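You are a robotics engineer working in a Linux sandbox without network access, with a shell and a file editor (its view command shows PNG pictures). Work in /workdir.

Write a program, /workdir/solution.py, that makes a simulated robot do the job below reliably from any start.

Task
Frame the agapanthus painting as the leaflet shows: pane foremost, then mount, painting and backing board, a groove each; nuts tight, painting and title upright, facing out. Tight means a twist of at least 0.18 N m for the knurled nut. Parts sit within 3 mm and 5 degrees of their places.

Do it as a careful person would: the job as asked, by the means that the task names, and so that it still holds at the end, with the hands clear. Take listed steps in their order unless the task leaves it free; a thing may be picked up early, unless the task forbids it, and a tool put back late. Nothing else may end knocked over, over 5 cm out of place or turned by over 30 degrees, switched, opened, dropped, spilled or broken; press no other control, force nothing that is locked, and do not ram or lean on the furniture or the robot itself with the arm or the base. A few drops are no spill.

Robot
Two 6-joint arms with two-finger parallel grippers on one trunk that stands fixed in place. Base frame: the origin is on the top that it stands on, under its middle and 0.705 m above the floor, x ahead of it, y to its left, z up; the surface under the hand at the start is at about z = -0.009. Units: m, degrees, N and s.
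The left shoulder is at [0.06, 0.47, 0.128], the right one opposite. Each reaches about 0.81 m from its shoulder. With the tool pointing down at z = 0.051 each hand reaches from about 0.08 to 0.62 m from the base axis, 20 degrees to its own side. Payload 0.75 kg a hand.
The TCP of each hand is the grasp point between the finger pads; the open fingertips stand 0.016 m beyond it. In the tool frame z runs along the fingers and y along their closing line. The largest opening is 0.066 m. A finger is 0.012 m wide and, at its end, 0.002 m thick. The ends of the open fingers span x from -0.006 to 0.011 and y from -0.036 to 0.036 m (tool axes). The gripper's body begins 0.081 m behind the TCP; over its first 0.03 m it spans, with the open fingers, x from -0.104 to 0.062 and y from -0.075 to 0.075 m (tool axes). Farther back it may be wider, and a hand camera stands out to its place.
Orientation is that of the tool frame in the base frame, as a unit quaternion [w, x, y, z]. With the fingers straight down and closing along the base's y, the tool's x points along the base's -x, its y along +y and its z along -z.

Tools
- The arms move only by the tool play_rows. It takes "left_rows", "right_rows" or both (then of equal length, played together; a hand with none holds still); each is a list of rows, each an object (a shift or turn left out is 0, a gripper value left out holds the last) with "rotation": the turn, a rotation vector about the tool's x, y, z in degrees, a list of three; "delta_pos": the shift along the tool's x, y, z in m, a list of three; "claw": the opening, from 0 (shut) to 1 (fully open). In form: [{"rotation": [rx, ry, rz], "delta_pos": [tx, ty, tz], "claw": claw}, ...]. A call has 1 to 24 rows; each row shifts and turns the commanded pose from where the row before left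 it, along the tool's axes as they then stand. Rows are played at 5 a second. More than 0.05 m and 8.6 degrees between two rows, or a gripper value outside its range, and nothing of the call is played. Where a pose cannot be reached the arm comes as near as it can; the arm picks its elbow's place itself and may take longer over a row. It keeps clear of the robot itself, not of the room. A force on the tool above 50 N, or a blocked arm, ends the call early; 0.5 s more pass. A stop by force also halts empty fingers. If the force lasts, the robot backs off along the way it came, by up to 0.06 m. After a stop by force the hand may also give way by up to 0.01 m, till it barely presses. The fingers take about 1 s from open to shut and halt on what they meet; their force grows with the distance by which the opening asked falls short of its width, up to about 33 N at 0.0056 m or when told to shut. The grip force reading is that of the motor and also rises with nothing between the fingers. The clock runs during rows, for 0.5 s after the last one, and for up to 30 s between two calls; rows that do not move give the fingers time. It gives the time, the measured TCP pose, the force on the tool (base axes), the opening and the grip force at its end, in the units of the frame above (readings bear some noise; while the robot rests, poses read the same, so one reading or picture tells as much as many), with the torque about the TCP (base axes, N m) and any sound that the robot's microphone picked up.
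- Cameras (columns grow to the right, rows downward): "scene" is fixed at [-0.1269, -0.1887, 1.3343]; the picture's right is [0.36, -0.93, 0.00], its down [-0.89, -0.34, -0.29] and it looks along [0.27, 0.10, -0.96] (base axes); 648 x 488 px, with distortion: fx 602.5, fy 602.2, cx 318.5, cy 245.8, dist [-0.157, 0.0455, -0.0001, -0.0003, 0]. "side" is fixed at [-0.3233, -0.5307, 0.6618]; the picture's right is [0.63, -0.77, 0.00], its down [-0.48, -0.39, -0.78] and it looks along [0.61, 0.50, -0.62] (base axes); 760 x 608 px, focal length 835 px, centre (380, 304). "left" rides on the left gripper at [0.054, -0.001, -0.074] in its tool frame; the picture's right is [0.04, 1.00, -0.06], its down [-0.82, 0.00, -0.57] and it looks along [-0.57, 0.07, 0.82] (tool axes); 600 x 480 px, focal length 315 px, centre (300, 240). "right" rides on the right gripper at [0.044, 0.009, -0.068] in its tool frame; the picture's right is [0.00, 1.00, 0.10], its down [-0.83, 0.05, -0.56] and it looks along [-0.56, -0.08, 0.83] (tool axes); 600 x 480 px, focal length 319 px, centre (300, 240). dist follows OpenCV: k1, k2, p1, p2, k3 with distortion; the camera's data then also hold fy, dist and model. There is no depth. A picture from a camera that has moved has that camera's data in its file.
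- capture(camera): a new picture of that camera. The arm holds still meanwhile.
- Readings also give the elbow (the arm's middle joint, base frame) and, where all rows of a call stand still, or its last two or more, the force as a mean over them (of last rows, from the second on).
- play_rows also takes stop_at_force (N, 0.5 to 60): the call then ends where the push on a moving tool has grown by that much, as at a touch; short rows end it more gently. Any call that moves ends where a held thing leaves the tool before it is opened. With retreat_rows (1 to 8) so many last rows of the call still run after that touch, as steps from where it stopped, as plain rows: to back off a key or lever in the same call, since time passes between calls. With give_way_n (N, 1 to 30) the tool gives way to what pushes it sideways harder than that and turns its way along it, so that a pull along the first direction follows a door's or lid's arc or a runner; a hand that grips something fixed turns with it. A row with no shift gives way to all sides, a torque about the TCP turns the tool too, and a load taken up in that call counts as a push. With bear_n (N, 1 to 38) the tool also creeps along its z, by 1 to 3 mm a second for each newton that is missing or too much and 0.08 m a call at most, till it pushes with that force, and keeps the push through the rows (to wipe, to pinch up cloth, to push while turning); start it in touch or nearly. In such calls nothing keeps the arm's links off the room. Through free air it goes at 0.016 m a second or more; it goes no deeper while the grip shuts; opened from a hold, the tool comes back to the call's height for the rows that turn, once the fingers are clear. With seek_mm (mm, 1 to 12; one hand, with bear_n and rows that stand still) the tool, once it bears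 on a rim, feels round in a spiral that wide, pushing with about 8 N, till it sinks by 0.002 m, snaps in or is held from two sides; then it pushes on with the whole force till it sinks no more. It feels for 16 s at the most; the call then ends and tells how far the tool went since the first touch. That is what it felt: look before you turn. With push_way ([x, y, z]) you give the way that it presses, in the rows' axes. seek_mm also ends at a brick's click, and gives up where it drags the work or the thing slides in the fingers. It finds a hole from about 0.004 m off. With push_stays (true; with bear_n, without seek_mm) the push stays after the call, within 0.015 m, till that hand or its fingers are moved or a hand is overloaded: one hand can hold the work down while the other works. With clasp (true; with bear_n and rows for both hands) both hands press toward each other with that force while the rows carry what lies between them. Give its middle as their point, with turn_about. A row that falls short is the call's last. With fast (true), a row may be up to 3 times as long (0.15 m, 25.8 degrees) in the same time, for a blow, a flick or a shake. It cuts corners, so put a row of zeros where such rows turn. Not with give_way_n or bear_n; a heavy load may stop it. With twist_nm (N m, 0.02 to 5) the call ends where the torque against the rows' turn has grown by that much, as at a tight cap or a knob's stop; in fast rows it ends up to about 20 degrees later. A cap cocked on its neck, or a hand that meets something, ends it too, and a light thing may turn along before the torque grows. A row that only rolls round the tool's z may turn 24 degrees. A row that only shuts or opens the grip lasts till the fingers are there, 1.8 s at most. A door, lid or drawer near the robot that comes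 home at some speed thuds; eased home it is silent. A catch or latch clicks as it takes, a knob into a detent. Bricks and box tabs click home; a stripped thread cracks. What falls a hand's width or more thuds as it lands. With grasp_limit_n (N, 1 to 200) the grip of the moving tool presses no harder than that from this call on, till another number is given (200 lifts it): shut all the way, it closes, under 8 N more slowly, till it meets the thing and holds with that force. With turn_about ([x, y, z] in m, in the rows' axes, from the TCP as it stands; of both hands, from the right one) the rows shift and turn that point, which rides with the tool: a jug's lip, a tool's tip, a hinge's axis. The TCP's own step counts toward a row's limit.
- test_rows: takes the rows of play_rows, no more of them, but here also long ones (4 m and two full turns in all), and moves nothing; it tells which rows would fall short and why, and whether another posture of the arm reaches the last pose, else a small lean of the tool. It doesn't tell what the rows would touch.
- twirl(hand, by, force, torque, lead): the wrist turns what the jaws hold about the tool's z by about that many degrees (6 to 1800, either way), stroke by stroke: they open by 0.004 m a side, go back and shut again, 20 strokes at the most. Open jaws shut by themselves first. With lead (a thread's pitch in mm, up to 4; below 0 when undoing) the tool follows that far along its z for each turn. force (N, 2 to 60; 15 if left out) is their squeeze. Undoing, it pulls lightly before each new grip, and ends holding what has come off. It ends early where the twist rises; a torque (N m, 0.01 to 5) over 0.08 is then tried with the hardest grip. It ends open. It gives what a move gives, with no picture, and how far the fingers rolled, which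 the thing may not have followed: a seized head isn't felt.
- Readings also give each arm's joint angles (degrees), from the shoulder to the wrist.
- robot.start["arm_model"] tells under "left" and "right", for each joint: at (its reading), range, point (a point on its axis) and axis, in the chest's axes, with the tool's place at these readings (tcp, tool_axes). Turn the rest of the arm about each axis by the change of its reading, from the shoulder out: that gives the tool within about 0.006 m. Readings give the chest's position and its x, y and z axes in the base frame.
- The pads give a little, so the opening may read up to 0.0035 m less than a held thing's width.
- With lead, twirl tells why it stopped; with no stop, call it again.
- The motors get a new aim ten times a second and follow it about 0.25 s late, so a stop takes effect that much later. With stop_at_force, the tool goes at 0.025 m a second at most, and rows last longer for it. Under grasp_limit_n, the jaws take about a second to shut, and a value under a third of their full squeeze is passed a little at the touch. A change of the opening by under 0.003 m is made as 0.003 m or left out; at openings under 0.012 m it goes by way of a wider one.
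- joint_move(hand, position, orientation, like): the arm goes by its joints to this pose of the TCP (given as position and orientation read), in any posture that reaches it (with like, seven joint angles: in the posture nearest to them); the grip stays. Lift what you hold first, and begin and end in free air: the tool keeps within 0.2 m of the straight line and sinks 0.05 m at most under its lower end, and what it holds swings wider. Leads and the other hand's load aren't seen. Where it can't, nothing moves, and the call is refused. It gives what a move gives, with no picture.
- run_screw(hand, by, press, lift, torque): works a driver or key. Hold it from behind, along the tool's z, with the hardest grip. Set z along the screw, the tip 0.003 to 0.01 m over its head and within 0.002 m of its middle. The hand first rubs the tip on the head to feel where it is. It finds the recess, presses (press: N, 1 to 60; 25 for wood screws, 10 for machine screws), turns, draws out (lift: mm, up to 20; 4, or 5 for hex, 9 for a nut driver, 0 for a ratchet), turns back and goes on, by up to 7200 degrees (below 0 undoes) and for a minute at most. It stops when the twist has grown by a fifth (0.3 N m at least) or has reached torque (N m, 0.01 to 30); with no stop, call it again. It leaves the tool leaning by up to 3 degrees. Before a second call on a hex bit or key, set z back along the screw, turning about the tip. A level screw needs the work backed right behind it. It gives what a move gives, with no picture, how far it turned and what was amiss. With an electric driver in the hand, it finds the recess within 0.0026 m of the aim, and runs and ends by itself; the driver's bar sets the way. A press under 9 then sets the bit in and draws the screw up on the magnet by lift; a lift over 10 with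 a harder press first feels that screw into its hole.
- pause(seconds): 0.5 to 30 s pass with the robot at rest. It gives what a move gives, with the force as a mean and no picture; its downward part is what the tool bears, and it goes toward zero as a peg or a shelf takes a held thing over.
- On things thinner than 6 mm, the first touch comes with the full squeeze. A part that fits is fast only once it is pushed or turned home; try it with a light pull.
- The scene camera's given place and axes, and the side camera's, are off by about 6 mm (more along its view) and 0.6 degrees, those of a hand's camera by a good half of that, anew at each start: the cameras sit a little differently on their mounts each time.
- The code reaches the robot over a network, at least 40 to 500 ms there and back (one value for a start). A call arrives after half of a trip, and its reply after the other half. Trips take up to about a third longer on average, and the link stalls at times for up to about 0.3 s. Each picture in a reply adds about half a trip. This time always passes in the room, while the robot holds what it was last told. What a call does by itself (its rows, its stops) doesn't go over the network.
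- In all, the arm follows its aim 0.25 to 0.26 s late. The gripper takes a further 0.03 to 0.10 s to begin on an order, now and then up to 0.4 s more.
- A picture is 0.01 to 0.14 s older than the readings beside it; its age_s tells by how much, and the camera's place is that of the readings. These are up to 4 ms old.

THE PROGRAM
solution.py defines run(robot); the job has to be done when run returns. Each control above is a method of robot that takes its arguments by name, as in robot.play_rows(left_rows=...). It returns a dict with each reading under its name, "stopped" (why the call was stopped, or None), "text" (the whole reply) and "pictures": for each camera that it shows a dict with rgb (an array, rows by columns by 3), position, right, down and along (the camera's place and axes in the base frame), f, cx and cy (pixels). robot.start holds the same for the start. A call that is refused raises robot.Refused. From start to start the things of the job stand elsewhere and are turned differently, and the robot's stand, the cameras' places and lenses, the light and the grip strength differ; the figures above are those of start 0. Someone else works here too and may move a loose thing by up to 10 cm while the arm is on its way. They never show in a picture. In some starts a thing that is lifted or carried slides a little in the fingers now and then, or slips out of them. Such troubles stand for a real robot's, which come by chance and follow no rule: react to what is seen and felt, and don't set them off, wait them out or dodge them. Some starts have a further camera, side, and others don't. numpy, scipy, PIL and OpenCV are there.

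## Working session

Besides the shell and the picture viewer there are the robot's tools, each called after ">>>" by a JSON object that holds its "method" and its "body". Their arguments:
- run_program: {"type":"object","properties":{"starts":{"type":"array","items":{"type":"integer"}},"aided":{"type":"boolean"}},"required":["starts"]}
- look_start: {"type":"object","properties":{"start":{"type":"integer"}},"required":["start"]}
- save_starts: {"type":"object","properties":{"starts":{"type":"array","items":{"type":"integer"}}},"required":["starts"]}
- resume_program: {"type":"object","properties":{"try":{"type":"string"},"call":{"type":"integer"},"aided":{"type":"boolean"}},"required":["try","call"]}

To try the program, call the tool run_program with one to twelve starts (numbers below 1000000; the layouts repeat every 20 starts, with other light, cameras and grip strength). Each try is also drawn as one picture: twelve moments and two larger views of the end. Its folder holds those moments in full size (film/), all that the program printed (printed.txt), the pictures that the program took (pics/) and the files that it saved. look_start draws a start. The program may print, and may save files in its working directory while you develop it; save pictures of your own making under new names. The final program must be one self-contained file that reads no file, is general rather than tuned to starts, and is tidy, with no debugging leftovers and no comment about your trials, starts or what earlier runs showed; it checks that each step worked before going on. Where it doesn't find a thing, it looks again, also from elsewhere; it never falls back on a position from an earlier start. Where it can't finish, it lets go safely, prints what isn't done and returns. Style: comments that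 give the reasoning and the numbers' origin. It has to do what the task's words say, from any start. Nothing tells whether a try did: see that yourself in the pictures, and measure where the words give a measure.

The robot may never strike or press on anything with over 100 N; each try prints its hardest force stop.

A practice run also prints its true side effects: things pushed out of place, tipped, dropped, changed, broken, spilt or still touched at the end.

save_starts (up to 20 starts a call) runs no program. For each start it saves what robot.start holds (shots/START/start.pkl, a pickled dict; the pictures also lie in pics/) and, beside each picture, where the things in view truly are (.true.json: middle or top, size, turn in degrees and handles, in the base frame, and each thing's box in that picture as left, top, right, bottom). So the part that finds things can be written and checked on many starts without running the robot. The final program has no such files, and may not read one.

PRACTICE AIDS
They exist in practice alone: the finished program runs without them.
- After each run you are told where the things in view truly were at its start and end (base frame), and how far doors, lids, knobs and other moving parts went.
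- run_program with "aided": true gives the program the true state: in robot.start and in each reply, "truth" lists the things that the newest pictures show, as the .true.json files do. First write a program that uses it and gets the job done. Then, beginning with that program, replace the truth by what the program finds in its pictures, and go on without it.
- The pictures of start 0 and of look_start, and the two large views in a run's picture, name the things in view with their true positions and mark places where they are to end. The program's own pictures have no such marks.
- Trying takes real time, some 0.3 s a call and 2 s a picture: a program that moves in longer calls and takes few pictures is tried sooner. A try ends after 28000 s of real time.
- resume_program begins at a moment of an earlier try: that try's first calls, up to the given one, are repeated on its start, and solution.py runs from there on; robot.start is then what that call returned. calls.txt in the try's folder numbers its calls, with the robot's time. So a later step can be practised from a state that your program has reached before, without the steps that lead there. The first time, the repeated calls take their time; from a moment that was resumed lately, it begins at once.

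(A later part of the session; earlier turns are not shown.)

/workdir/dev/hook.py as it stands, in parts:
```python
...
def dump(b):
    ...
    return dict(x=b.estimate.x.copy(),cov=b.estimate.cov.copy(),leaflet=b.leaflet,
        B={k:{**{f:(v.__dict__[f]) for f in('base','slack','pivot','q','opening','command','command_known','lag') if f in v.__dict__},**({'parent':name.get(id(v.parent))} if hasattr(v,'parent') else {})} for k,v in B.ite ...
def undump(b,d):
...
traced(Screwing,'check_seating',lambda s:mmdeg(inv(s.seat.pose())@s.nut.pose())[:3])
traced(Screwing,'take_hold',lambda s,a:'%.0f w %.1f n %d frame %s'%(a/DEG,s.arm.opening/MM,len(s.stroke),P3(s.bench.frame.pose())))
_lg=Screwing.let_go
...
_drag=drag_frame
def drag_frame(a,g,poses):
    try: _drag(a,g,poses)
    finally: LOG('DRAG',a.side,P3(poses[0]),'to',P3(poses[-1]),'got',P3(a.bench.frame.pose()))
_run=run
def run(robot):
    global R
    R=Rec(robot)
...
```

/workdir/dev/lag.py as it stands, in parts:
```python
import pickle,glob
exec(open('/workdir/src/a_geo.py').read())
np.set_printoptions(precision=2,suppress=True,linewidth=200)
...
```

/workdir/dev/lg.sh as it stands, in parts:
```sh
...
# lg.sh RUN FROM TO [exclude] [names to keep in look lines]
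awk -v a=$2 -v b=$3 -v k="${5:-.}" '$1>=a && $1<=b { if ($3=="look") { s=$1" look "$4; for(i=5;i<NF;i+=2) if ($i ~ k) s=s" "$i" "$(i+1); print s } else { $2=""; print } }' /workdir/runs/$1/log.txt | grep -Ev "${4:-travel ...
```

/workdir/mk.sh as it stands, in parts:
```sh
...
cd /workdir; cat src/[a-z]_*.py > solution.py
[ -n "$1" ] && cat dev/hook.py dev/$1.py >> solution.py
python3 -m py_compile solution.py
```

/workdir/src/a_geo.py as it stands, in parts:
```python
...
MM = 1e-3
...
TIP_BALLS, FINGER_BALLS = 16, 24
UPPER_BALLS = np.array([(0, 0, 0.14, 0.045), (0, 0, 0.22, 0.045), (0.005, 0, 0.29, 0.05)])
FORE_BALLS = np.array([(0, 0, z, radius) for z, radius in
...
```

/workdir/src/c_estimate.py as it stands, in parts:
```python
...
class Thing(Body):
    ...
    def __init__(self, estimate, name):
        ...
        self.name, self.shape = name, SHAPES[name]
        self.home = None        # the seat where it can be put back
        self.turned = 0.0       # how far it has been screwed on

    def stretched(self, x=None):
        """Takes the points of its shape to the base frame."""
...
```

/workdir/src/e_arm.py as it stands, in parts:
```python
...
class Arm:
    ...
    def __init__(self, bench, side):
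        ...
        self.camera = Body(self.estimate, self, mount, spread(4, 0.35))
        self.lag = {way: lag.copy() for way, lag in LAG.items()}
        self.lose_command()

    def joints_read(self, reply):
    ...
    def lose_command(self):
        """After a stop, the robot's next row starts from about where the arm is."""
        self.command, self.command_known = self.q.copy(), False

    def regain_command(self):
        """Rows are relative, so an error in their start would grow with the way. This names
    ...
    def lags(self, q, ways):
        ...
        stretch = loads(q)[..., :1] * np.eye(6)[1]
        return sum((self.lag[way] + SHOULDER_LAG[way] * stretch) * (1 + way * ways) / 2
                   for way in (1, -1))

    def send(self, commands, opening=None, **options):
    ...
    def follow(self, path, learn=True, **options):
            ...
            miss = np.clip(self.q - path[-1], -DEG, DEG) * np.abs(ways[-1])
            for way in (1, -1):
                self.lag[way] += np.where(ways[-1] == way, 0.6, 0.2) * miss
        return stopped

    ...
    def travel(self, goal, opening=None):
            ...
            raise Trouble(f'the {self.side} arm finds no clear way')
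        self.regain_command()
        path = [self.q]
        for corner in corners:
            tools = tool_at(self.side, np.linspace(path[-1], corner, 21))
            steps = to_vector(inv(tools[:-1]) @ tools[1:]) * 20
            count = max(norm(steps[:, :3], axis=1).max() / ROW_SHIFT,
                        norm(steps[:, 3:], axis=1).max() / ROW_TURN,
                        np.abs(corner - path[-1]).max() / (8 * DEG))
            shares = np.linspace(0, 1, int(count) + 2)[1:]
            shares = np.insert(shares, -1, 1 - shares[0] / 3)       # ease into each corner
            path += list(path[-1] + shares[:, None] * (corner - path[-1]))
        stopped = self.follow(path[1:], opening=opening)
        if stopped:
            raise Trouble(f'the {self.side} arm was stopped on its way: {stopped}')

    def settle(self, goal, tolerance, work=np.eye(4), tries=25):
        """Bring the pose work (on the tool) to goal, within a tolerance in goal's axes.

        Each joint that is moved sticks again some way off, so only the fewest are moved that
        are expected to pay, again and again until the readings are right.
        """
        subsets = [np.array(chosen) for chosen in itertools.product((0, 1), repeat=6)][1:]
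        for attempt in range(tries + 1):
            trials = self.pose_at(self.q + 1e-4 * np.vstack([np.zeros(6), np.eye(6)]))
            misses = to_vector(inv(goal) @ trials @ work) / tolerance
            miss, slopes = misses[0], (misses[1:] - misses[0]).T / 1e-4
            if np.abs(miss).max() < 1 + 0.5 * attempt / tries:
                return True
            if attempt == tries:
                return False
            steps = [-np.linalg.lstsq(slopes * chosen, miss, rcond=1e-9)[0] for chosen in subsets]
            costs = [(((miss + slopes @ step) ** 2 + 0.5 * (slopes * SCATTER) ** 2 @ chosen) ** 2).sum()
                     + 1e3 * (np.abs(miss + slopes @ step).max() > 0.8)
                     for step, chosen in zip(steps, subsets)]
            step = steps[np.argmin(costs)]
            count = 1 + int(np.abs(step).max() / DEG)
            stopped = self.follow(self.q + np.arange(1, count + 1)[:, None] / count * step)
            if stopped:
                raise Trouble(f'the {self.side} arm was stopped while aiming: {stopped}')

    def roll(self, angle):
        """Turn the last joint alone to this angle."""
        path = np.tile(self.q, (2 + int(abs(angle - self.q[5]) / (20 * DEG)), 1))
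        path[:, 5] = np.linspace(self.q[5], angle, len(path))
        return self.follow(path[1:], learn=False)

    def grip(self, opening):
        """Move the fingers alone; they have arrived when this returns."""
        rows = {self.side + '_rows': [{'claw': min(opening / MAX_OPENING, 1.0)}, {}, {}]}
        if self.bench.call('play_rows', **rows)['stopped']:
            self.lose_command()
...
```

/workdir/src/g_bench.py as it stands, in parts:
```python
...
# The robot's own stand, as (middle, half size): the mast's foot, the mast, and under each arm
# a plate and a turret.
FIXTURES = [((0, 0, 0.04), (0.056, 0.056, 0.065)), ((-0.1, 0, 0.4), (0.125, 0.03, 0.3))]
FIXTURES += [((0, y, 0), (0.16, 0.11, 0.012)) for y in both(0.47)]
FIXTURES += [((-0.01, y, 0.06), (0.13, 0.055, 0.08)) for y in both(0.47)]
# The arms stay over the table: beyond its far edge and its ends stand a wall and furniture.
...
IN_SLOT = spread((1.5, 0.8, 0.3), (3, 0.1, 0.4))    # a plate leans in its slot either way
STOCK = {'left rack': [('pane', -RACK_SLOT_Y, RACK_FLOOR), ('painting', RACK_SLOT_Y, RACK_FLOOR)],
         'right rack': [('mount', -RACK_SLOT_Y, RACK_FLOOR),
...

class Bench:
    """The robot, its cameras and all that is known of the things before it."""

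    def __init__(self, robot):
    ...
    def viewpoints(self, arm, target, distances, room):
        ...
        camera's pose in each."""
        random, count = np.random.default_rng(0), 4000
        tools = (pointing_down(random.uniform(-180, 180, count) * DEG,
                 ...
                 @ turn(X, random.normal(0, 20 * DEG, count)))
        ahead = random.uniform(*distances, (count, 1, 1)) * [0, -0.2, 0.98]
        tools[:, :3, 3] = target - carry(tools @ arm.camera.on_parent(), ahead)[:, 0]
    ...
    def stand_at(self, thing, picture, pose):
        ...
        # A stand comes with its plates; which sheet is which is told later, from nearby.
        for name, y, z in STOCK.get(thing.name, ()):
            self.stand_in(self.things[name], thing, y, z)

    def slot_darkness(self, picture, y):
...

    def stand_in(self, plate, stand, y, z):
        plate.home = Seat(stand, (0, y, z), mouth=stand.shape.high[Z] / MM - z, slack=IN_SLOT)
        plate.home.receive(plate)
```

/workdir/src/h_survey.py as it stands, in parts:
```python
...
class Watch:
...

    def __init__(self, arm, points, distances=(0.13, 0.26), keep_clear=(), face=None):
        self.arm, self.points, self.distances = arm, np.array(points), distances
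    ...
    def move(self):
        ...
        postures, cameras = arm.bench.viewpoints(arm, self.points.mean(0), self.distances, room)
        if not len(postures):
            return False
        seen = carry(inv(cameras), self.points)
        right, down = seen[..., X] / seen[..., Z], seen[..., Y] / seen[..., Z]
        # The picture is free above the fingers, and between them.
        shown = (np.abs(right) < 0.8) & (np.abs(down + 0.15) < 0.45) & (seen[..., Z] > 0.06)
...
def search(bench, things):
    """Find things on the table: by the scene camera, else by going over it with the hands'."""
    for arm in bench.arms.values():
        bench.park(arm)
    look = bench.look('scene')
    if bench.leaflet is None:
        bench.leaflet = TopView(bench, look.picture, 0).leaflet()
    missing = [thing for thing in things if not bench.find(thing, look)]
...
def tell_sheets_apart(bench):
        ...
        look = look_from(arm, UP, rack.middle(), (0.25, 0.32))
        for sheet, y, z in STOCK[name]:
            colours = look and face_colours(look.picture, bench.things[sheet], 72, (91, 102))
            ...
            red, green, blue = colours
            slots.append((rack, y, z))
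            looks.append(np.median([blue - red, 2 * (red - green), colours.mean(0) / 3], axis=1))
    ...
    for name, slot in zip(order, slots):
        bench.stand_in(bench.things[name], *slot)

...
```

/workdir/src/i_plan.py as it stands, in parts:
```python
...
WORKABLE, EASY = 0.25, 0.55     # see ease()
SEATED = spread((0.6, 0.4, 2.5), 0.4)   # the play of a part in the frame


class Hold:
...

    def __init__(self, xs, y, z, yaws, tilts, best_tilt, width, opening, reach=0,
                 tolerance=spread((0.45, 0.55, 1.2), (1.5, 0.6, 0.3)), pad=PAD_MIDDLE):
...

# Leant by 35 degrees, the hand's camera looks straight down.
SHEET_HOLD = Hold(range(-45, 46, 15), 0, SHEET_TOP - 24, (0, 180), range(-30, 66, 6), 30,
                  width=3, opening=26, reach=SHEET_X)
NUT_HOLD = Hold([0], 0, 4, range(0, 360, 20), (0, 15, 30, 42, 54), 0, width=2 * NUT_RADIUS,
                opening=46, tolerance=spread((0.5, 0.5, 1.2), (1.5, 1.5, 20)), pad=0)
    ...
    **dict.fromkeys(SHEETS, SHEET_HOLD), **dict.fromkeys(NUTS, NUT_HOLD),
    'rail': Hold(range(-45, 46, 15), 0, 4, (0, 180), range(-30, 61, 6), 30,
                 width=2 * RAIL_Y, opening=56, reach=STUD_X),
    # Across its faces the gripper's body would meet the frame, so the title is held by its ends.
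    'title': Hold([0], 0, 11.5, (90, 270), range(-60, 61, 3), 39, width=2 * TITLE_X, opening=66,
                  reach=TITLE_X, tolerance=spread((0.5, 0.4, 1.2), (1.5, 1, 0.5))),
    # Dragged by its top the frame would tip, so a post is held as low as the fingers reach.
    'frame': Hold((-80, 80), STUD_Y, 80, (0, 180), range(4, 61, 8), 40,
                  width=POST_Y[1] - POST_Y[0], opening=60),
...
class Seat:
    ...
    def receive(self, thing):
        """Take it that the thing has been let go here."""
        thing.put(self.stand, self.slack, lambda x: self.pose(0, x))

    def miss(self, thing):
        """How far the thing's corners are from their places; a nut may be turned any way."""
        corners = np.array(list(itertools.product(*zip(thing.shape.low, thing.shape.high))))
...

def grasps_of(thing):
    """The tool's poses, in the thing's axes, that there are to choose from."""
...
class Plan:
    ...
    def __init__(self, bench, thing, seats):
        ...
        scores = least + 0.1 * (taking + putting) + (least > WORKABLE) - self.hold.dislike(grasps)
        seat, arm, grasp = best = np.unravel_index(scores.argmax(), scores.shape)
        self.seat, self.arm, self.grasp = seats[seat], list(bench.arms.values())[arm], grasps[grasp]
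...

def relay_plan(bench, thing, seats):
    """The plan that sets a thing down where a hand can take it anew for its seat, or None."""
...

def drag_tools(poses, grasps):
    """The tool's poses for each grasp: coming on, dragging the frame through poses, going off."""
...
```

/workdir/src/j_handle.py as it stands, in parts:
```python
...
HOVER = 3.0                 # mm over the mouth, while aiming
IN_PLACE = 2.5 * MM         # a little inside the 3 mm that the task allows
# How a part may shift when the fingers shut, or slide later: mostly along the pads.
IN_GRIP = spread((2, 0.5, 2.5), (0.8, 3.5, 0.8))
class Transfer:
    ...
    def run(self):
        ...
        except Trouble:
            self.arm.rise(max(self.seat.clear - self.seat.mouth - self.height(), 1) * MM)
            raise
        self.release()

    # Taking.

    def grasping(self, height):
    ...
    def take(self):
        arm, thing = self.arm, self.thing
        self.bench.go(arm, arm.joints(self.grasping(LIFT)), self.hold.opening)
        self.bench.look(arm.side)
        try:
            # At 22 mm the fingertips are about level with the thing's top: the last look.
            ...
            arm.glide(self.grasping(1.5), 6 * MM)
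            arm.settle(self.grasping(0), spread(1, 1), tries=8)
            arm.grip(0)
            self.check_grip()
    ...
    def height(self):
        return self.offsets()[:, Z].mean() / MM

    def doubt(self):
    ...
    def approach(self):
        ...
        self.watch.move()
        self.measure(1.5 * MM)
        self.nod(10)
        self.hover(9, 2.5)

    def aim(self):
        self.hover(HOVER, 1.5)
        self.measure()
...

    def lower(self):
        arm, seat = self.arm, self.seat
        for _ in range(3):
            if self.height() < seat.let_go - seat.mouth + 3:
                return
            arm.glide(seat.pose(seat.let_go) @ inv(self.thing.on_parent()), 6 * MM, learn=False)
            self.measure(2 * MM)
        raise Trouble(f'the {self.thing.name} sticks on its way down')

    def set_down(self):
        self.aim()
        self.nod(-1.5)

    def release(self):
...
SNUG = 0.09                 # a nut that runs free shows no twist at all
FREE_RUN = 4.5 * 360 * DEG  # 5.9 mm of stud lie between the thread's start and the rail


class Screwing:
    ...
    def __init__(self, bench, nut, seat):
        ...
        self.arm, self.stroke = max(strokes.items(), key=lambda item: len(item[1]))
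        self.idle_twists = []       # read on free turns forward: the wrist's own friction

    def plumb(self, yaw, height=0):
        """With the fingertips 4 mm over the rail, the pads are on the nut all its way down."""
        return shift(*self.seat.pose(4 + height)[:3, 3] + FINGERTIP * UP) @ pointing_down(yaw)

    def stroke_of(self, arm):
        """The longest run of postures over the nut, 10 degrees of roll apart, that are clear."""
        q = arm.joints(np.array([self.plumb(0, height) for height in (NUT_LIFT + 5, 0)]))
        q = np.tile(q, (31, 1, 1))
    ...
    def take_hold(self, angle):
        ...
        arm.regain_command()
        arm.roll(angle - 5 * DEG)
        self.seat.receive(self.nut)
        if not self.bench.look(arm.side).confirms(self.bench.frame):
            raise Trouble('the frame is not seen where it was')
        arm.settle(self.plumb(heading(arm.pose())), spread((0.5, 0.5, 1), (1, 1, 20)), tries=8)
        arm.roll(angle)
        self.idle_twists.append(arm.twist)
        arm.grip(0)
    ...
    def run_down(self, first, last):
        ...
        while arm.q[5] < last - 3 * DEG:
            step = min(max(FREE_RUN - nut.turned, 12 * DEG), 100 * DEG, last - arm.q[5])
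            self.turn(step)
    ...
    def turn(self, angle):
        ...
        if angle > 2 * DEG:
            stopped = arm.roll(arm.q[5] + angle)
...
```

```bash
cd /workdir && OMP_NUM_THREADS=1 python3 dev/tr.py 027_start41 right 1017 1033 'title pl' stan; OMP_NUM_THREADS=1 python3 dev/tr.py 027_start41 right 1057 1068 'title pl'; cat > /tmp/a.py <<'E'
exec(open('/workdir/dev/o.py').read())
for r in ('41','45','48','49'):
    S=load('027_start'+r,'states')
    for side in SIDE:
        for way in (1,-1):
            A=np.array([s[2]['B']['arm '+side]['lag'][way]-LAG[way] for s in S])/DEG
            print(r,side[0],way,np.percentile(A,5,0),np.median(A,0),np.percentile(A,95,0))
E
OMP_NUM_THREADS=1 python3 /tmp/a.py | sed 's/  */ /g'; python3 dev/g.py 1 1500 runs/027_start41/o1022.jpg
```

```text
1019 [370.3 -4.7 43.1] [ 66.3 35.6 80.4 -37.7 52.9 -92.4] w53.6 F -3 -1 3 r3
1020 [370.4 -4.6 43. ] [ 66.3 35.6 80.4 -37.8 52.9 -92.3] w53.6 F -6 -6 6 r3
1021 cap ('standi', [412, -2, 85], -88.0, 0) ('title ', [382, -4, 25], -88.0, 2)
1023 [369.9 -3.7 42.5] [ 66.8 35.7 81.1 -40. 52.4 -90.4] w53.6 F -2 1 10 r3
1024 cap ('standi', [412, -2, 85], -88.0, 0) ('title ', [382, -3, 25], -87.0, 2)
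1026 [370.5 -3.7 42.2] [ 66.7 35.7 81.2 -40.2 52.2 -90. ] w53.6 F -8 -7 8 r3
1027 cap ('standi', [412, -2, 85], -88.0, 0) ('title ', [382, -3, 25], -88.0, 3)
1029 [370.7 -3.6 42. ] [ 66.8 35.8 81.3 -40.8 52.2 -89.5] w53.6 F -2 -1 8 r3
1030 cap ('standi', [412, -2, 85], -88.0, 0) ('title ', [382, -3, 25], -88.0, 3)
1032 [369.1 -4.9 69.8] [ 67.1 33.4 79.7 -39.1 55.8 -92.4] w53.6 F -1 -1 -6 r7
1033 [ 412.5 -187.6 278.1] [ 44.2 2.5 81.5 -12.5 73.7 -39.1] w53.6 F 9 9 4 r24
1059 [370. -4.5 74.1] [ 66.8 32.9 79.6 -38.3 55.5 -92.7] w53.6 F 1 -2 -6 r6
1060 [ 297.8 -188.1 249.3] [ 40.5 -6.7 96.1 18.6 79.7 -90. ] w53.6 F 9 8 3 r24
1061 [ 318.7 -494.4 298.5] [ -8.2 -25.7 102.5 3.9 91.3 -21.6] w53.6 F 8 0 5 r24
1062 [ 257.8 -564.2 309.9] [-24.2 -32.7 105.2 -1.3 95.1 1.8] w53.6 F 7 -2 4 r11
1063 cap ('title ', [259, -568, 287], 65.0, 52)
1065 [ 459.3 -287.3 309.9] [ 30.8 -5. 87.1 -14.7 66.8 -58.6] w53.6 F -9 -5 -6 r24
1066 [349.7 40. 173.6] [ 68.5 24.5 76.5 -33.1 49.1 -97.7] w53.6 F 0 2 2 r24
1067 [380.5 -4.7 74. ] [ 66.4 32.7 81.5 -43.1 52.4 -88.3] w0.0 F 0 0 0 r8
1068 [380.5 -4.7 74. ] [ 66.4 32.7 81.5 -43.1 52.4 -88.3] w0.0 F 0 -1 -1 r0
41 l 1 [-0.05 -0.18 -0.61 -0.11 -0.44 -0.11] [ 0.2 0.39 -0.52 -0.07 -0.29 0.46] [ 0.28 0.47 0.51 0.13 -0.05 0.47]
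41 l -1 [ 0.05 -0.31 -0.58 -0.14 -0.37 -0.16] [ 0.33 0.69 -0.55 0.32 0.66 0.33] [0.35 0.94 0.34 0.32 0.66 0.46]
41 r 1 [-0.31 -0.03 -1.5 -0.31 -0.12 -0.72] [ 0.02 0.38 -0.54 -0.14 0.38 0.06] [0.17 1.15 0.06 0.48 1.23 0.29]
41 r -1 [-0.09 -0.1 -2.09 -0.17 -0.2 -0.85] [ 0.32 0.25 -1.11 0.09 0.15 -0.11] [0.72 0.76 0.08 0.77 0.77 0.39]
45 l 1 [-0.12 -0.83 -0.45 -0.42 -0.46 -0.53] [ 0.23 0.03 -0.09 -0.08 -0.07 -0.13] [1.46 0.25 0.31 0.69 0.38 0.19]
45 l -1 [-0.63 -0.82 -0.47 -0.39 -0.24 -0.33] [ 0.05 -0.2 0.08 0.07 -0.07 0.04] [ 0.21 -0.02 0.49 0.63 1.19 0.86]
45 r 1 [-0.11 -0.19 -0.11 -0.13 -0.25 -0.75] [-0. 0.03 0.12 -0. -0.07 -0.12] [0.17 0.33 0.29 0.16 0.07 0.04]
45 r -1 [-0.2 -0.2 -0.46 -0.16 -0.42 -0.34] [-0.04 0.01 0.11 -0.01 -0.11 -0.03] [0.36 0.44 0.37 0.19 0.2 0.18]
48 l 1 [-0.12 -0.13 -0.26 -0.3 -0.45 -0.12] [ 0.1 0.09 0.06 0. -0.16 0.27] [0.5 0.31 0.47 0.21 0. 0.64]
48 l -1 [-0.03 -0.41 -0.62 -0.1 -0.5 -0.12] [ 0.05 -0.11 0.13 0.23 -0.19 0.19] [ 0.14 -0.02 0.51 0.45 0.23 0.45]
48 r 1 [-0.1 -0.23 -0.17 -0.51 -0.86 -0.44] [ 0.12 0.12 0.25 -0.14 -0.23 -0.04] [0.47 0.43 0.79 0.07 0.15 0.49]
48 r -1 [-0.16 -0.52 -0.09 -0.3 -0.88 -0.21] [ 0.08 -0.19 0.21 -0.08 -0.47 -0.02] [0.41 0.25 0.66 0.17 0.13 0.62]
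49 l 1 [ 0.1 -0.39 0.06 -0.24 -0.7 -0.2 ] [ 0.18 -0.16 0.47 -0.12 -0.32 0.13] [ 0.41 0.02 1.12 0.15 -0.09 0.36]
49 l -1 [-0.01 -0.47 0.03 -0.3 -0.89 -0.08] [ 0.08 -0.16 0.49 0.01 -0.31 0.27] [0.28 0.03 0.97 0.34 0.12 0.59]
49 r 1 [-0.13 -0.3 -0.07 -0.32 -0.28 -0.38] [-0.02 -0.09 0.14 -0.14 -0.05 -0.15] [0.04 0.03 0.48 0.08 0.13 0.34]
49 r -1 [-0.22 -0.33 0.03 -0.14 -0.35 -0.4 ] [ 0.03 -0.19 0.23 -0.07 0.06 -0.01] [0.25 0. 0.77 0.21 0.25 0.27]
```

View /workdir/v/m.png

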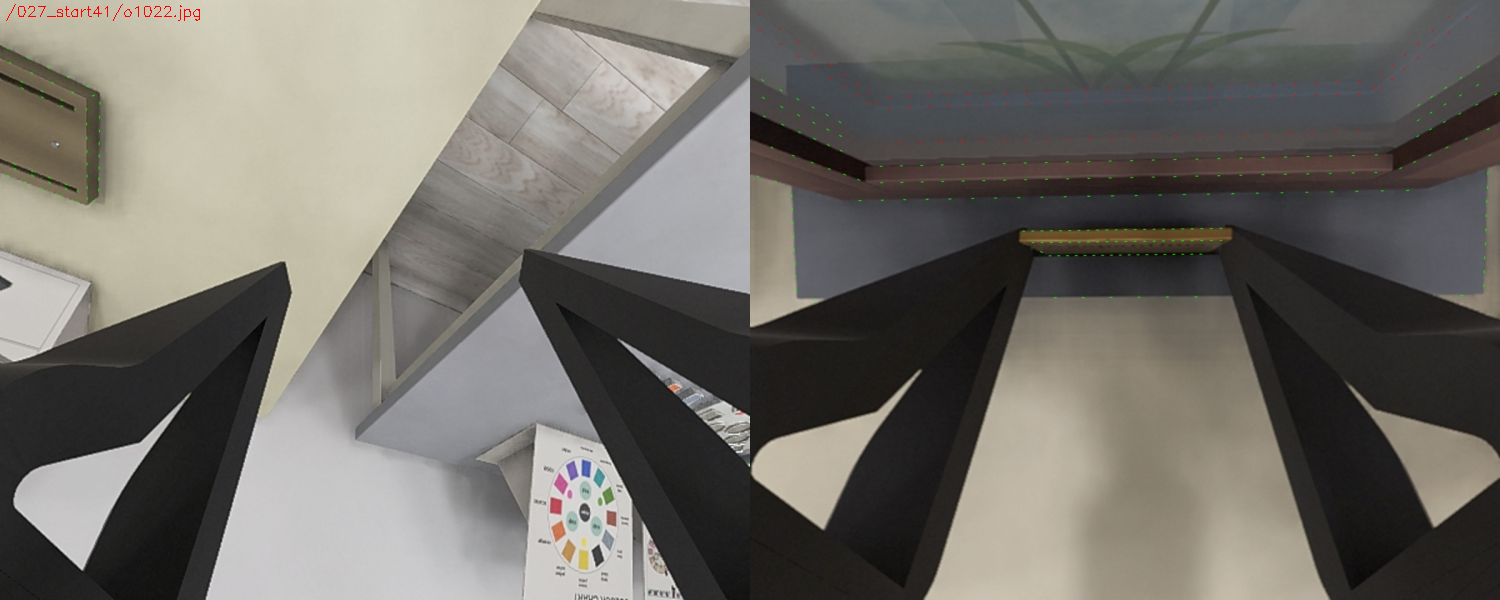

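```bash
cd /workdir && cat > /tmp/a.py <<'E'
exec(open('/workdir/dev/o.py').read())
b,c=at('027_start41',903); t=b.things['title']; arm=b.arms['right']; l=b.arms['left']
seat=frame_seats(b.frame,'title')[0]
print('doubt',l.doubt()/MM,arm.doubt()/MM)
room=b.room(l); p=seat.pose(seat.mouth+6)[:3,3]
for d in ((.13,.26),(.13,.34),(.26,.4)):
    q,cams=b.viewpoints(l,p,d,room); print(d,len(q))
    ends=np.outer((-1,1),(28,0,0))*MM
    pts=np.vstack([carry(seat.pose(seat.mouth+h),ends) for h in (0,12)])
    scene=Room(b.boxes([t]),list(room.balls),room.floor)
    hid=np.array([scene.hides(c[:3,3],pts) for c in cams]); rays=pts-cams[:,None,:3,3]
    face=np.abs(rays@seat.pose()[:3,Y])>.35*norm(rays,axis=2)
    print((~hid).sum(0),(face&~hid).sum(0))
    print((cams[(~hid).any(1)][:12,:3,3]-p)/MM)
print(b.leaflet[:3,3], [ (n,b.things[n].middle()) for n in RACKS])
E
OMP_NUM_THREADS=1 python3 /tmp/a.py
```

```text
doubt 1.812994723014222 0.41674610649017024
(0.13, 0.26) 11
[7 6 7 2] [0 0 0 0]
[[-72.08 214.64 113.52]
 [-22.46 179.64 173.04]
 [-12.82 225.23 122.42]
 [-70.88 204.38 134.42]
 [ 10.44 233.69  76.61]
 [-44.53 203.03 124.18]
 [ -6.49 183.92 156.06]]
(0.13, 0.34) 213
[131  82 113  71] [29 12 27  9]
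[[ -52.79  219.79  218.63]
 [ -33.59  228.55  219.27]
 [ -55.42   96.04  283.63]
 [-198.25  152.42  195.04]
 [ -75.37  127.84  295.9 ]
 [  21.26  211.71  216.18]
 [-110.37  246.84  149.  ]
 [-106.93  227.23  146.99]
 [ -62.55  165.99  227.18]
 [ -96.58  208.78  245.3 ]
 [-226.2   102.6   179.66]
 [ -31.39  239.84  157.51]]
(0.26, 0.4) 696
[445 262 383 209] [129  53 122  36]
[[-147.48  204.95  153.96]
 [ -64.3   267.7   266.29]
 [  20.21  231.14  183.71]
 [-126.46  170.51  248.94]
 [ -34.88   83.58  338.33]
 [-106.89  248.16  154.21]
 [ -40.68  276.77  265.53]
 [ -68.49  118.7   350.55]
 [-240.54  184.94  236.65]
 [ -23.77  163.13  321.62]
 [ -63.38  139.39  302.26]
 [-222.23  144.54  117.59]]
[ 0.6   0.04 -0.01] [('left rack', array([0.42, 0.23, 0.01])), ('right rack', array([ 0.37, -0.23,  0.01]))]
```

```bash
cd /workdir && for r in 48 49; do grep -E "twist|take_hold|check_seating" runs/027_start$r/log.txt | sed 's/  */ /g; s/ calls [0-9.]*s//; s/frame //; s/ ->.*//; s/:0\./:./g; s/:-0\./:-./g' | awk '{ if ($3=="twist") { s=""; for(i=(NF>10?NF-6:4);i<=NF;i++) s=s" "$i; print s } else { $2=""; printf "%s", $0; if ($3=="check_seating") print "" } }' | sed 's/take_hold//'; done
```

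```text
 125:-.01 0:.02 0:-.00 30:.00 -150:-.04 -149:.03
565   -150 w 22.0 n 31 (312 -52 111) -50:.04 50:.07 149:.00
576   -150 w 20.5 n 31 (312 -52 111) -50:.06 50:.03 149:.01
585   -150 w 22.0 n 31 (312 -52 111) -50:.01 50:.02 149:.04
597   -150 w 22.0 n 31 (311 -51 111) -50:.02 50:-.00 150:-.01
609   -150 w 20.7 n 31 (311 -51 111) -50:.02 50:.03 150:.02
619   -150 w 22.0 n 31 (311 -50 111) 77:.05 89:.01 100:.06 112:.03 124:.05 136:.03 147:.05
641   -150 w 21.9 n 31 (310 -50 112) 51:.03 63:.05 75:.03 86:.02 98:.09 110:.09 121:.26
669   -150 w 20.5 n 31 (310 -50 111) -149:.27 -148:.30 -147:.29
676  check_seating [-0.1 -0. 2.2]
 106:.04 0:.00 -0:-.00 31:.01 -150:-.01 -150:-.01
737   -150 w 20.5 n 31 (310 -50 112) -50:.03 50:.09 150:-.01
749   -150 w 22.0 n 31 (311 -50 111) -51:.03 49:.03 149:.04
760   -150 w 21.9 n 31 (310 -51 111) -50:.05 50:.04 149:.05
768   -150 w 20.5 n 31 (310 -51 111) -50:.05 50:.00 150:.07
776   -150 w 22.0 n 31 (311 -51 111) -50:.05 50:.02 150:.06
785   -150 w 21.9 n 31 (311 -51 111) 78:.03 90:.03 103:-.02 115:.04 127:.05 139:.06 150:.02
810   -150 w 21.7 n 31 (311 -51 111) 20:.04 32:.04 44:.04 56:-.01 68:.04 80:.04 92:.13
837   -150 w 21.7 n 31 (310 -51 111) -146:.03 -144:.04 -142:.09 -140:.12 -138:.14 -137:.16 -135:.19
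852   -135 w 20.5 n 31 (311 -51 111) -133:.21 -132:.24 -131:.23 -130:.23 -128:.28 -127:.29 -127:.30
865  check_seating [ 0.1 -0. -0.2]
 -28:.04 -0:-.03 -0:-.02 30:.01 -150:-.05 -150:-.01
332   -150 w 23.7 n 31 (348 26 -95) -50:.03 50:.05 149:.04
343   -150 w 23.5 n 31 (347 26 -96) -50:.03 50:.02 150:.03
353   -150 w 23.0 n 31 (346 23 -96) -50:.02 50:.04 150:-.00
363   -150 w 23.8 n 31 (345 22 -97) -50:.04 50:.03 150:.03
374   -150 w 22.4 n 31 (344 22 -98) -50:.04 50:.06 150:.06
387   -150 w 23.9 n 31 (343 21 -98) 77:.02 89:.05 101:.05 113:.05 124:.05 136:.05 148:.03
416   -150 w 22.7 n 31 (342 22 -99) 78:.06 90:.05 102:.06 114:.05 126:.03 138:.03 150:.08
449   -150 w 23.7 n 31 (339 21 -100) 79:.04 90:.02 102:.02 114:.07 126:.07 139:.02 150:.05
481   -150 w 23.9 n 31 (337 21 -101) -55:.01 -43:.07 -31:.05 -19:.05 -7:.04 5:.05 16:.25
502   -150 w 23.2 n 31 (337 21 -102) -142:.10 -141:.22 -140:.24 -139:.26 -138:.22 -136:.30 -135:.34
518  check_seating [-0. 0. -0.1]
 147:.01 1:-.03 0:-.03 30:.04 -151:-.04 -150:.03
576   -150 w 23.8 n 31 (337 21 -102) -50:.05 51:.03 150:.02
585   -150 w 23.0 n 31 (337 20 -102) -50:.07 50:.00 150:.04
597   -150 w 23.5 n 31 (337 21 -102) -50:.05 50:.04 150:.03
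607   -150 w 23.8 n 31 (336 22 -101) -49:.06 51:.04 150:.02
616   -150 w 23.2 n 31 (337 22 -101) -50:.02 51:.05 150:.06
630   -150 w 22.5 n 31 (336 22 -101) 78:.05 90:.02 102:.04 114:.06 126:.05 137:.06 149:.02
654   -150 w 23.9 n 31 (336 22 -101) 78:.06 90:.03 103:.05 115:.05 126:.06 138:.07 150:.03
687   -150 w 23.7 n 31 (332 25 -98) 76:.03 88:.03 99:.03 111:.06 124:.06 135:.03 147:.01
719   -150 w 22.5 n 31 (330 35 -97) -77:.01 -65:.04 -53:.03 -41:.02 -29:.04 -17:.10 -6:.29
741   -150 w 22.8 n 31 (328 36 -96) -148:.00 -146:.11 -144:.21 -143:.23 -142:.29 -142:.36
753  check_seating [ 0. -0. -0.3]
```

```bash
cd /workdir && cat > /tmp/e.py <<'E'
exec(open('/workdir/dev/ed.py').read())
A='src/e_arm.py'
sub('src/a_geo.py','[(0, 0, 0.14, 0.045), (0, 0, 0.22, 0.045)','[(0, 0, 0.17, 0.045), (0, 0, 0.23, 0.045)')
sub('src/g_bench.py','''# a plate and a turret.
''','''# a plate and a turret, the latter with the 35 mm by which the robot itself keeps off it.
''')
sub('src/g_bench.py','((-0.01, y, 0.06), (0.13, 0.055, 0.08))','((0, y, 0.06), (0.15, 0.09, 0.08))')
sub(A,'''            for way in (1, -1):
                self.lag[way] += np.where(ways[-1] == way, 0.6, 0.2) * miss
''','''            for way in (1, -1):     # more than a degree is no lag: then the arm is held up
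                learnt = self.learnt[way] + np.where(ways[-1] == way, 0.6, 0.2) * miss
                self.learnt[way] = np.clip(learnt, -DEG, DEG)
''')
sub(A,'''        self.lag = {way: lag.copy() for way, lag in LAG.items()}
        self.lose_command()
''','''        self.lose_command()
''')
sub(A,'''        self.command, self.command_known = self.q.copy(), False
''','''        self.command, self.command_known = self.q.copy(), False
        self.learnt = dict.fromkeys(LAG, np.zeros(6))       # what the lags differ by, here and now
''')
sub(A,'''        self.lag = {way: lag.copy() for way, lag in LAG.items()}
        q = self.q - self.lags(self.q, 0)
''','''        self.learnt = dict.fromkeys(LAG, np.zeros(6))
        q = self.q - self.lags(self.q, 0)
''')
sub(A,'''        return sum((self.lag[way] + SHOULDER_LAG[way] * stretch) * (1 + way * ways) / 2
                   for way in (1, -1))
''','''        return sum((LAG[way] + self.learnt[way] + SHOULDER_LAG[way] * stretch)
                   * (1 + way * ways) / 2 for way in (1, -1))
''')
sub(A,'''        self.regain_command()
        path = [self.q]
''','''        self.regain_command()
        self.learnt = {way: learnt / 2 for way, learnt in self.learnt.items()}
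        path = [self.q]
''')
span(A,'    def settle(self','    def grip(self','''    def settle(self, goal, tolerance, work=np.eye(4), tries=25):
        """Bring the pose work (on the tool) to goal, within a tolerance in goal's axes.

        Each joint that is moved sticks again some way off, so only the fewest are moved that
        are expected to pay, again and again until the readings are right. Toward the last try
        up to three times the tolerance passes; an arm that misses even that is held up.
        """
        subsets = np.array(list(itertools.product((0, 1), repeat=6))[1:])
        for attempt in range(tries + 1):
            trials = self.pose_at(self.q + 1e-4 * np.vstack([np.zeros(6), np.eye(6)]))
            misses = to_vector(inv(goal) @ trials @ work) / tolerance
            miss, slopes = misses[0], (misses[1:] - misses[0]).T / 1e-4
            if np.abs(miss).max() < 1 + 2 * (attempt / tries) ** 2:
                return
            steps = np.array([-np.linalg.lstsq(slopes * chosen, miss, rcond=1e-9)[0]
                              for chosen in subsets])
            left, scatter = miss + steps @ slopes.T, subsets @ (slopes * SCATTER).T ** 2
            costs = ((left ** 2 + 0.5 * scatter) ** 2).sum(1) + 1e3 * (np.abs(left).max(1) > 0.8)
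            step = steps[np.argmin(costs)]
            count = 1 + int(np.abs(step).max() / DEG)
            stopped = self.follow(self.q + np.arange(1, count + 1)[:, None] / count * step)
            if stopped:
                raise Trouble(f'the {self.side} arm was stopped while aiming: {stopped}')
        raise Trouble(f'the {self.side} arm does not come to where it is sent')

    def roll(self, angle, posture=None):
        """Turn the last joint to this angle. The others would creep, so they are led back
        toward the given posture by twice their miss."""
        posture = self.q if posture is None else posture
        path = np.tile(posture + np.clip(2 * (posture - self.q), -DEG, DEG),
                       (2 + int(abs(angle - self.q[5]) / (20 * DEG)), 1))
        path[:, 5] = np.linspace(self.q[5], angle, len(path))
        return self.send(path[1:] - self.lags(posture, np.sign(angle - self.q[5]) * np.eye(6)[5]))

''')
S='src/h_survey.py'
sub(S,'distances=(0.13, 0.26), keep_clear','distances=(0.13, 0.38), keep_clear')
sub(S,'''        if not len(postures):
            return False
''','''        if not len(postures):
            return False
        nearest = norm(cameras[:, :3, 3] - self.points[0], axis=1).argsort()[:500]
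        postures, cameras = postures[nearest], cameras[nearest]
''')
sub('src/g_bench.py','''np.random.default_rng(0), 4000''','''np.random.default_rng(0), 6000''')
sub('src/g_bench.py','''ahead = random.uniform(*distances, (count, 1, 1)) * [0, -0.2, 0.98]''','''ahead = np.geomspace(*distances, count)[:, None, None] * [0, -0.2, 0.98]''')

P='src/i_plan.py'
span(P,'    def __init__(self, xs, y, z, yaws','# Leant by 35','''    def __init__(self, xs, y, zs, yaws, tilts, best_tilt, width, opening, reach=0,
                 tolerance=spread((0.45, 0.55, 1.2), (1.5, 0.6, 0.3)), pad=PAD_MIDDLE):
        xs, zs, yaws, tilts = np.array(list(itertools.product(xs, zs, yaws, tilts)), float).T
        # The fingertip is 9 mm wide; the heights are meant for its lower corner.
        self.tips = np.c_[xs, y + 0 * xs, zs + 4.5 * np.abs(np.sin(tilts * DEG))]
        self.turns = pointing_down(yaws * DEG, tilts * DEG) @ shift(-pad, 0, -FINGERTIP)
        self.width, self.opening = width * MM, opening * MM
        self.best_tilt, self.reach, self.tolerance = best_tilt, reach, tolerance

    def dislike(self, grasps):
        """Off its middle, or held less deep, a part turns in the fingers more easily."""
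        xs, _, zs = carry(grasps, FINGERTIP * UP).T / MM
        tilts = np.arcsin(grasps[:, Z, X]) / DEG
        return 0.25 * (xs / 50) ** 2 + 0.1 * ((tilts - self.best_tilt) / 30) ** 2 + 0.06 * zs


''')
sub(P,'0, SHEET_TOP - 24, (0, 180)','0, [SHEET_TOP - 24], (0, 180)')
sub(P,'Hold([0], 0, 4, range','Hold([0], 0, [4], range')
sub(P,'15), 0, 4, (0, 180)','15), 0, [4], (0, 180)')
sub(P,'''Hold([0], 0, 11.5, (90, 270), range(-60, 61, 3), 39, width=2 * TITLE_X, opening=66,
                  reach=TITLE_X,''','''Hold([0], 0, (11.5, 17), (90, 270), range(-60, 61, 3), 39, width=2 * TITLE_X,
                  opening=66, reach=TITLE_X,''')
sub(P,'STUD_Y, 80, (0, 180)','STUD_Y, [80], (0, 180)')
sub(P,'''SEATED = spread((0.6, 0.4, 2.5), 0.4)   # the play of a part in the frame
''','''SEATED = spread((0.6, 0.4, 2.5), 0.4)   # the play of a part in the frame
IN_PLACE, IN_LINE = 2.5 * MM, 3.5 * DEG     # a little inside what the task allows
''')
sub(P,'''axis=1).max()


def frame_seats''','''axis=1).max()

    def holds(self, thing):
        lean = np.arccos(min(thing.pose()[:3, Z] @ self.pose()[:3, Z], 1))
        return thing.parent is self.stand and self.miss(thing) < IN_PLACE and lean < IN_LINE


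def frame_seats''')
sub(P,'''def grasps_of(thing):''','''def stand_seat(stand, y, turned=np.eye(4), let_go=0.0):
    floor = RACK_FLOOR if stand.name in RACKS else HOLDER_FLOOR
    return Seat(stand, (0, y, floor), turned, stand.shape.high[Z] / MM - floor, let_go,
                slack=IN_SLOT)


def grasps_of(thing):''')
sub(P,'''        seat, arm, grasp = best =''','''        # After a trouble, chance has a say, so that the same thing is not tried over and over.
        scores += np.random.default_rng(thing.troubles).uniform(0, 0.15 * thing.troubles, least.shape)
        seat, arm, grasp = best =''')
span(P,'def relay_plan','def drag_tools','''def resting_places(bench, thing):
    """Seats where a thing can be left for a while: a free slot for a plate, else the table."""
    if thing.name in LOOSE:
        random, room = np.random.default_rng(0), bench.room(without=[thing])
        spots = [table_seat(bench, shift(x, y) @ turn(Z, yaw)) for x, y, yaw in
                 random.uniform((0.08, -0.36, -np.pi), (0.5, 0.36, np.pi), (900, 3))]
        return [spot for spot in spots if footprint_gaps(room, thing, spot.pose()) > 25 * MM]
    # A rack's slots are deeper than the title's foot below the fingers.
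    return [stand_seat(rack, y, turned, 6 * (thing.name == 'title'))
            for rack in map(bench.things.get, RACKS) for y in both(RACK_SLOT_Y)
            for turned in turn(Z, np.array([0, np.pi]))
            if all(rider.on_parent()[Y, 3] * y < 0 for rider in bench.riders(rack))]


def relay_plan(bench, thing, seats):
    """The plan that sets a thing down where a hand can take it anew for its seat, or None."""
    taking, putting = ease_of_taking(bench, thing), ease_of_putting(bench, thing, seats).max(0)
    best, best_ease = None, WORKABLE
    for spot in resting_places(bench, thing):
        least = np.minimum(ease_of_taking(bench, thing, spot.pose()), putting).max()
        if least > best_ease:
            least = min(least, np.minimum(taking, ease_of_putting(bench, thing, [spot])).max())
        if least > best_ease:
            best, best_ease = spot, least
        if best_ease > 0.8:
            break
    return best and Plan(bench, thing, [best])


def transfer_plan(bench, thing, seats):
    """Straight to a seat if that is workable; else to where the thing can be taken anew."""
    plan = Plan(bench, thing, seats)
    if plan.ease < WORKABLE:
        plan = relay_plan(bench, thing, seats) or plan
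    if plan.ease <= 0 and isinstance(thing.parent, Arm):
        plan = Plan(bench, thing, resting_places(bench, thing))
    if plan.ease <= 0:
        raise Trouble(f'no hand can bring the {thing.name} to its place')
    return plan


def outlook(bench, thing, seats, least=-np.inf):
    """How easily the thing can be fitted where the frame stands, if that is above least.
    It may be set down and taken anew on the way, but for a plate that is the last resort."""
    result = ease_of_screwing(bench, thing, seats[0]).max() if thing.shape is NUT else 1
    if result > least and thing.parent is not bench.frame:
        taking, putting = ease_of_taking(bench, thing), ease_of_putting(bench, thing, seats[:2])
        relayed = min(taking.max(), putting.max()) * (1 if thing.name in LOOSE else WORKABLE)
        result = min(result, max(np.minimum(taking, putting).max(), relayed))
    return result


''')
sub('src/c_estimate.py','''        self.turned = 0.0       # how far it has been screwed on
''','''        self.turned = 0.0       # how far it has been screwed on
        self.troubles = 0       # how many steps with it have gone wrong
''')
sub('src/c_estimate.py','''the seat where it can be put back''','''the slot where a plate last stood''')
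G='src/g_bench.py'
span(G,"STOCK = {","\n\nclass Bench",'''STOCK = {'left rack': [('pane', -RACK_SLOT_Y), ('painting', RACK_SLOT_Y)],
         'right rack': [('mount', -RACK_SLOT_Y), ('backing board', RACK_SLOT_Y)],
         'holder': [('title', 0)]}
''')
sub(G,'''        for name, y, z in STOCK.get(thing.name, ()):
            self.stand_in(self.things[name], thing, y, z)
''','''        for name, y in STOCK.get(thing.name, ()):
            stand_seat(thing, y).receive(self.things[name])
''')
span(G,'\n    def stand_in(self',None,'')
sub(P,'''        thing.put(self.stand, self.slack, lambda x: self.pose(0, x))
''','''        thing.put(self.stand, self.slack, lambda x: self.pose(0, x))
        if self.slack is IN_SLOT:
            thing.home = self
''')
sub(S,'for sheet, y, z in STOCK[name]:','for sheet, y in STOCK[name]:')
sub(S,'slots.append((rack, y, z))','slots.append(stand_seat(rack, y))')
sub(S,'bench.stand_in(bench.things[name], *slot)','slot.receive(bench.things[name])')

J='src/j_handle.py'
sub(J,'''IN_PLACE = 2.5 * MM         # a little inside the 3 mm that the task allows
''','')
sub(J,'''            self.arm.rise(max(self.seat.clear - self.seat.mouth - self.height(), 1) * MM)
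            raise
''','''            self.arm.rise(self.way_out())
            raise
''')
sub(J,'''    # Taking.
''','''    def way_out(self):
        """How far the part has to rise to be clear of what it stands in."""
        if self.thing.parent is None:
            return LIFT * MM
        top = self.seat.pose(self.seat.clear)[Z, 3]
        return max(top - carry(self.thing.pose(), self.ends)[:, Z].min(), MM)

    # Taking.
''')
sub(J,'''        arm, thing = self.arm, self.thing
        self.bench.go(arm, arm.joints(self.grasping(LIFT)), self.hold.opening)
''','''        arm, thing = self.arm, self.thing
        lift = self.way_out() if thing.parent is self.bench.frame else LIFT * MM
        self.bench.go(arm, arm.joints(self.grasping(LIFT)), self.hold.opening)
''')
sub(J,'''            arm.settle(self.grasping(0), spread(1, 1), tries=8)
''','''            arm.settle(self.grasping(0), spread(1, 1), tries=12)
''')
sub(J,'''        finally:
            arm.rise(LIFT * MM)
        self.check_grip()
''','''        finally:
            arm.rise(lift)
        self.check_grip()
''')
sub(J,'''        return self.offsets()[:, Z].mean() / MM
''','''        """Over the mouth, in the mm of the parts' tables."""
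        return self.offsets()[:, Z].mean() / self.bench.estimate.size()[Z] / MM
''')
sub(J,'''        self.measure(1.5 * MM)
        self.nod(10)
''','''        self.measure(1.5 * MM)
        if Plan(self.bench, self.thing, [seat]).ease < -0.2:
            raise Trouble(f'the {self.thing.name} sits too far askew in the fingers')
        self.hover(seat.clear - seat.mouth, 6)
        self.nod(10)
''')
span(J,'    def lower(self','    def set_down','''    def lower(self):
        """Go down as far as the part goes easily; a last 15 mm it may slide by itself."""
        arm, seat = self.arm, self.seat
        for enough in (3, 4, 15):
            if self.height() < seat.let_go - seat.mouth + enough:
                return
            arm.glide(seat.pose(seat.let_go) @ inv(self.thing.on_parent()), 6 * MM, learn=False)
            self.check_grip()
            self.thing.loosen(IN_GRIP / 5)
            self.bench.look(*SIDE)
        raise Trouble(f'the {self.thing.name} sticks on its way down')

''')
sub(J,'''FREE_RUN = 4.5 * 360 * DEG  # 5.9 mm of stud lie between the thread's start and the rail
''','''PITCH = 1.0                 # mm, that of a 6 mm stud
''')
sub(J,'''        self.idle_twists = []       # read on free turns forward: the wrist's own friction
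''','''        self.posture = None         # the one that has the hand's axis on the stud
        self.idle_twists = []       # read on free turns forward: the wrist's own friction
        thread = (STUD_TOP - POST_TOP - RAIL_TOP) * bench.estimate.size()[Z] - LEAD_IN
        self.free_run = (thread / PITCH - 0.3) * 360 * DEG
''')
sub(J,'''        """With the fingertips 4 mm over the rail, the pads are on the nut all its way down."""
        return shift(*self.seat.pose(4 + height)[:3, 3] + FINGERTIP * UP) @ pointing_down(yaw)
''','''        """7 mm over the rail, the fingertips pass over it even if the arm sinks a little, and
        the pads are on the nut all its way down."""
        return shift(*self.seat.pose(7 + height)[:3, 3] + FINGERTIP * UP) @ pointing_down(yaw)
''')
sub(J,'for height in (NUT_LIFT + 5, 0)','for height in (NUT_LIFT + 2, 0)')
sub(J,'''        arm.roll(angle - 5 * DEG)
''','''        arm.roll(angle - 5 * DEG, self.posture)
''')
sub(J,'''spread((0.5, 0.5, 1), (1, 1, 20)), tries=8)
        arm.roll(angle)
''','''spread((0.6, 0.6, 1.1), (1, 1, 20)), tries=16)
        self.posture = arm.joints(self.plumb(heading(arm.pose())))
        self.posture = arm.q
        arm.roll(angle)
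''')
sub(J,'''        self.posture = arm.joints(self.plumb(heading(arm.pose())))
''','')
sub(J,'max(FREE_RUN - nut.turned','max(self.free_run - nut.turned')
sub(J,'stopped = arm.roll(arm.q[5] + angle)','stopped = arm.roll(arm.q[5] + angle, self.posture)')
span(J,'''        self.nut.put(self.bench.frame, self.seat.slack / 2''','\n\ndef drag_frame','''        watch = Watch(self.arm, [self.seat.pose(NUT_TOP + 2)[:3, 3]])
        for _ in range(2):
            self.nut.put(self.bench.frame, self.seat.slack / 2, lambda x: self.seat.pose(0, x))
            if any([look.confirms(self.nut) for look in watch.looks(2)]) and self.seat.holds(self.nut):
                return
        raise Trouble(f'the {self.nut.name} feels tight, but is not seen down on the rail')
''')
K='src/k_job.py'
sub(K,'''                print(f'{thing.name}: {trouble}')
''','''                print(f'{thing.name}: {trouble}')
                thing.troubles += 1
''')
sub(K,'if in_frame and thing.shape is not NUT and seat.miss(thing) < IN_PLACE:','if thing.shape is not NUT and seat.holds(thing):')
sub(K,'''        for arm in bench.arms.values():
            bench.park(arm)
        check_frame(bench)
''','''        for arm in bench.arms.values():
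            if not arm.load():
                bench.park(arm)
        check_frame(bench)
''')
H='dev/hook.py'
sub(H,"'command_known','lag')","'command_known','learnt','turned','troubles')")
E
python3 /tmp/e.py && ./mk.sh t_all && OMP_NUM_THREADS=1 python3 dev/plan_all.py
```

```text
 0 (329 5 -89) pan:l1.0 mou:r1.0 pai:l0.8 bac:r0.8 rai:r1.0 sec:r1.0 NODRAG0.5 fir:r0.5 tit:r0.9 42s
 1 (402 23 -90) pan:l1.0 mou:r1.0 pai:l0.9 bac:r0.9 rai:l1.0 fir:l1.0 DRAG-1.1l(381 23 -93) sec:r0.7 tit:r1.0 2s
 2 (404 57 -72) pan:l1.0 mou:l0.8 pai:l0.7 DRAG0.5l(396 52 -87) bac:r0.7 rai:l1.0 fir:l1.0 DRAG-1.4l(360 52 -88) sec:r1.0 tit:r0.8 7s
 3 (285 52 -122) pan:l1.0 mou:r1.0 pai:l0.8 bac:l0.7 rai:l1.0 fir:l1.0 sec:r1.0 DRAG0.2l(297 44 -110) tit:r0.8 4s
 4 (452 135 -78) pan:l1.0 mou:l1.0 pai:l0.8 DRAG0.2l(298 112 -77) bac:r0.7 rai:l1.0 fir:l1.0 sec:r1.0 tit:r0.8 22s
 5 (301 18 83) pan:r1.0 mou:r1.0 pai:l0.7 bac:l0.7 rai:l0.9 fir:l1.0 DRAG0.3l(274 13 84) sec:r0.9 DRAG0.5l(253 14 85) tit:r0.6 3s
 6 (189 148 -180) pan:l1.0 mou:l1.0 pai:l0.7 bac:l0.6 rai:l1.0 fir:l1.0 sec:r1.0 DRAG0.2l(188 60 80) tit:r0.8 42s
 7 (367 34 66) pan:l1.0 mou:r1.0 pai:l0.7 bac:r0.7 rai:l0.9 sec:r1.0 fir:l0.6 DRAG-0.0l(364 35 49) tit:r0.6 4s
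 8 (311 -55 110) pan:r1.0 mou:r1.0 pai:l0.7 bac:r0.7 rai:r0.9 fir:r0.9 sec:r0.9 DRAG0.0r(270 -60 127) NODRAG0.2 tit:r-0.4!!! 55s
 9 (351 26 -96) pan:l1.0 mou:r1.0 pai:l0.8 bac:r0.8 rai:l1.0 fir:l1.0 sec:r1.0 tit:r0.9 2s
10 (386 -2 -104) pan:l1.0 mou:r1.0 pai:l0.9 bac:r0.9 rai:l1.0 DRAG0.5l(386 -2 -96) fir:l1.0 sec:r1.0 tit:r1.0 1s
11 (420 30 -85) pan:r1.0 mou:r1.0 pai:l0.9 bac:l0.9 rai:l1.0 fir:l1.0 DRAG-1.6l(389 27 -96) sec:r1.0 tit:r0.9 3s
12 (342 33 -92) pan:l1.0 mou:r1.0 pai:l0.7 bac:r0.7 rai:l0.9 fir:r1.0 sec:l1.0 tit:r1.0 2s
13 (389 49 63) pan:l1.0 mou:l0.8 pai:l0.7 bac:r0.7 rai:l0.9 fir:l1.0 sec:l1.0 DRAG-0.0l(361 39 44) tit:r0.3 4s
14 (276 73 -89) pan:l1.0 mou:r1.0 pai:l0.7 bac:r0.7 rai:l0.9 fir:l1.0 sec:r1.0 tit:r0.7 2s
15 (389 117 -112) pan:l1.0 mou:l1.0 pai:l0.7 bac:l0.7 rai:l1.0 fir:l1.0 sec:l1.0 DRAG0.2l(381 102 -85) tit:r0.6 35s
16 (329 43 -93) pan:l1.0 mou:r1.0 pai:l0.7 bac:r0.7 rai:l0.9 sec:l1.0 DRAG-0.1r(236 48 -80) fir:l0.8 DRAG0.5r(252 49 -80) tit:r0.6 9s
17 (172 185 -106) pan:l1.0 mou:l1.0 pai:l0.7 bac:l0.6 rai:l0.9 fir:l1.0 sec:l1.0 DRAG0.2l(242 165 -61) tit:r0.5 35s
18 (423 111 -107) pan:l1.0 mou:l0.9 pai:l0.7 bac:r0.6 rai:l0.9 fir:l0.9 DRAG-1.2l(422 107 -124) sec:l0.9 DRAG0.2l(417 72 -88) tit:r0.7 8s
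19 (411 86 -121) pan:l1.0 mou:l1.0 pai:l0.8 bac:r0.7 rai:l1.0 fir:l1.0 DRAG-1.3l(394 97 -124) sec:l1.0 DRAG0.2l(393 95 -88) tit:r0.7 14s
```

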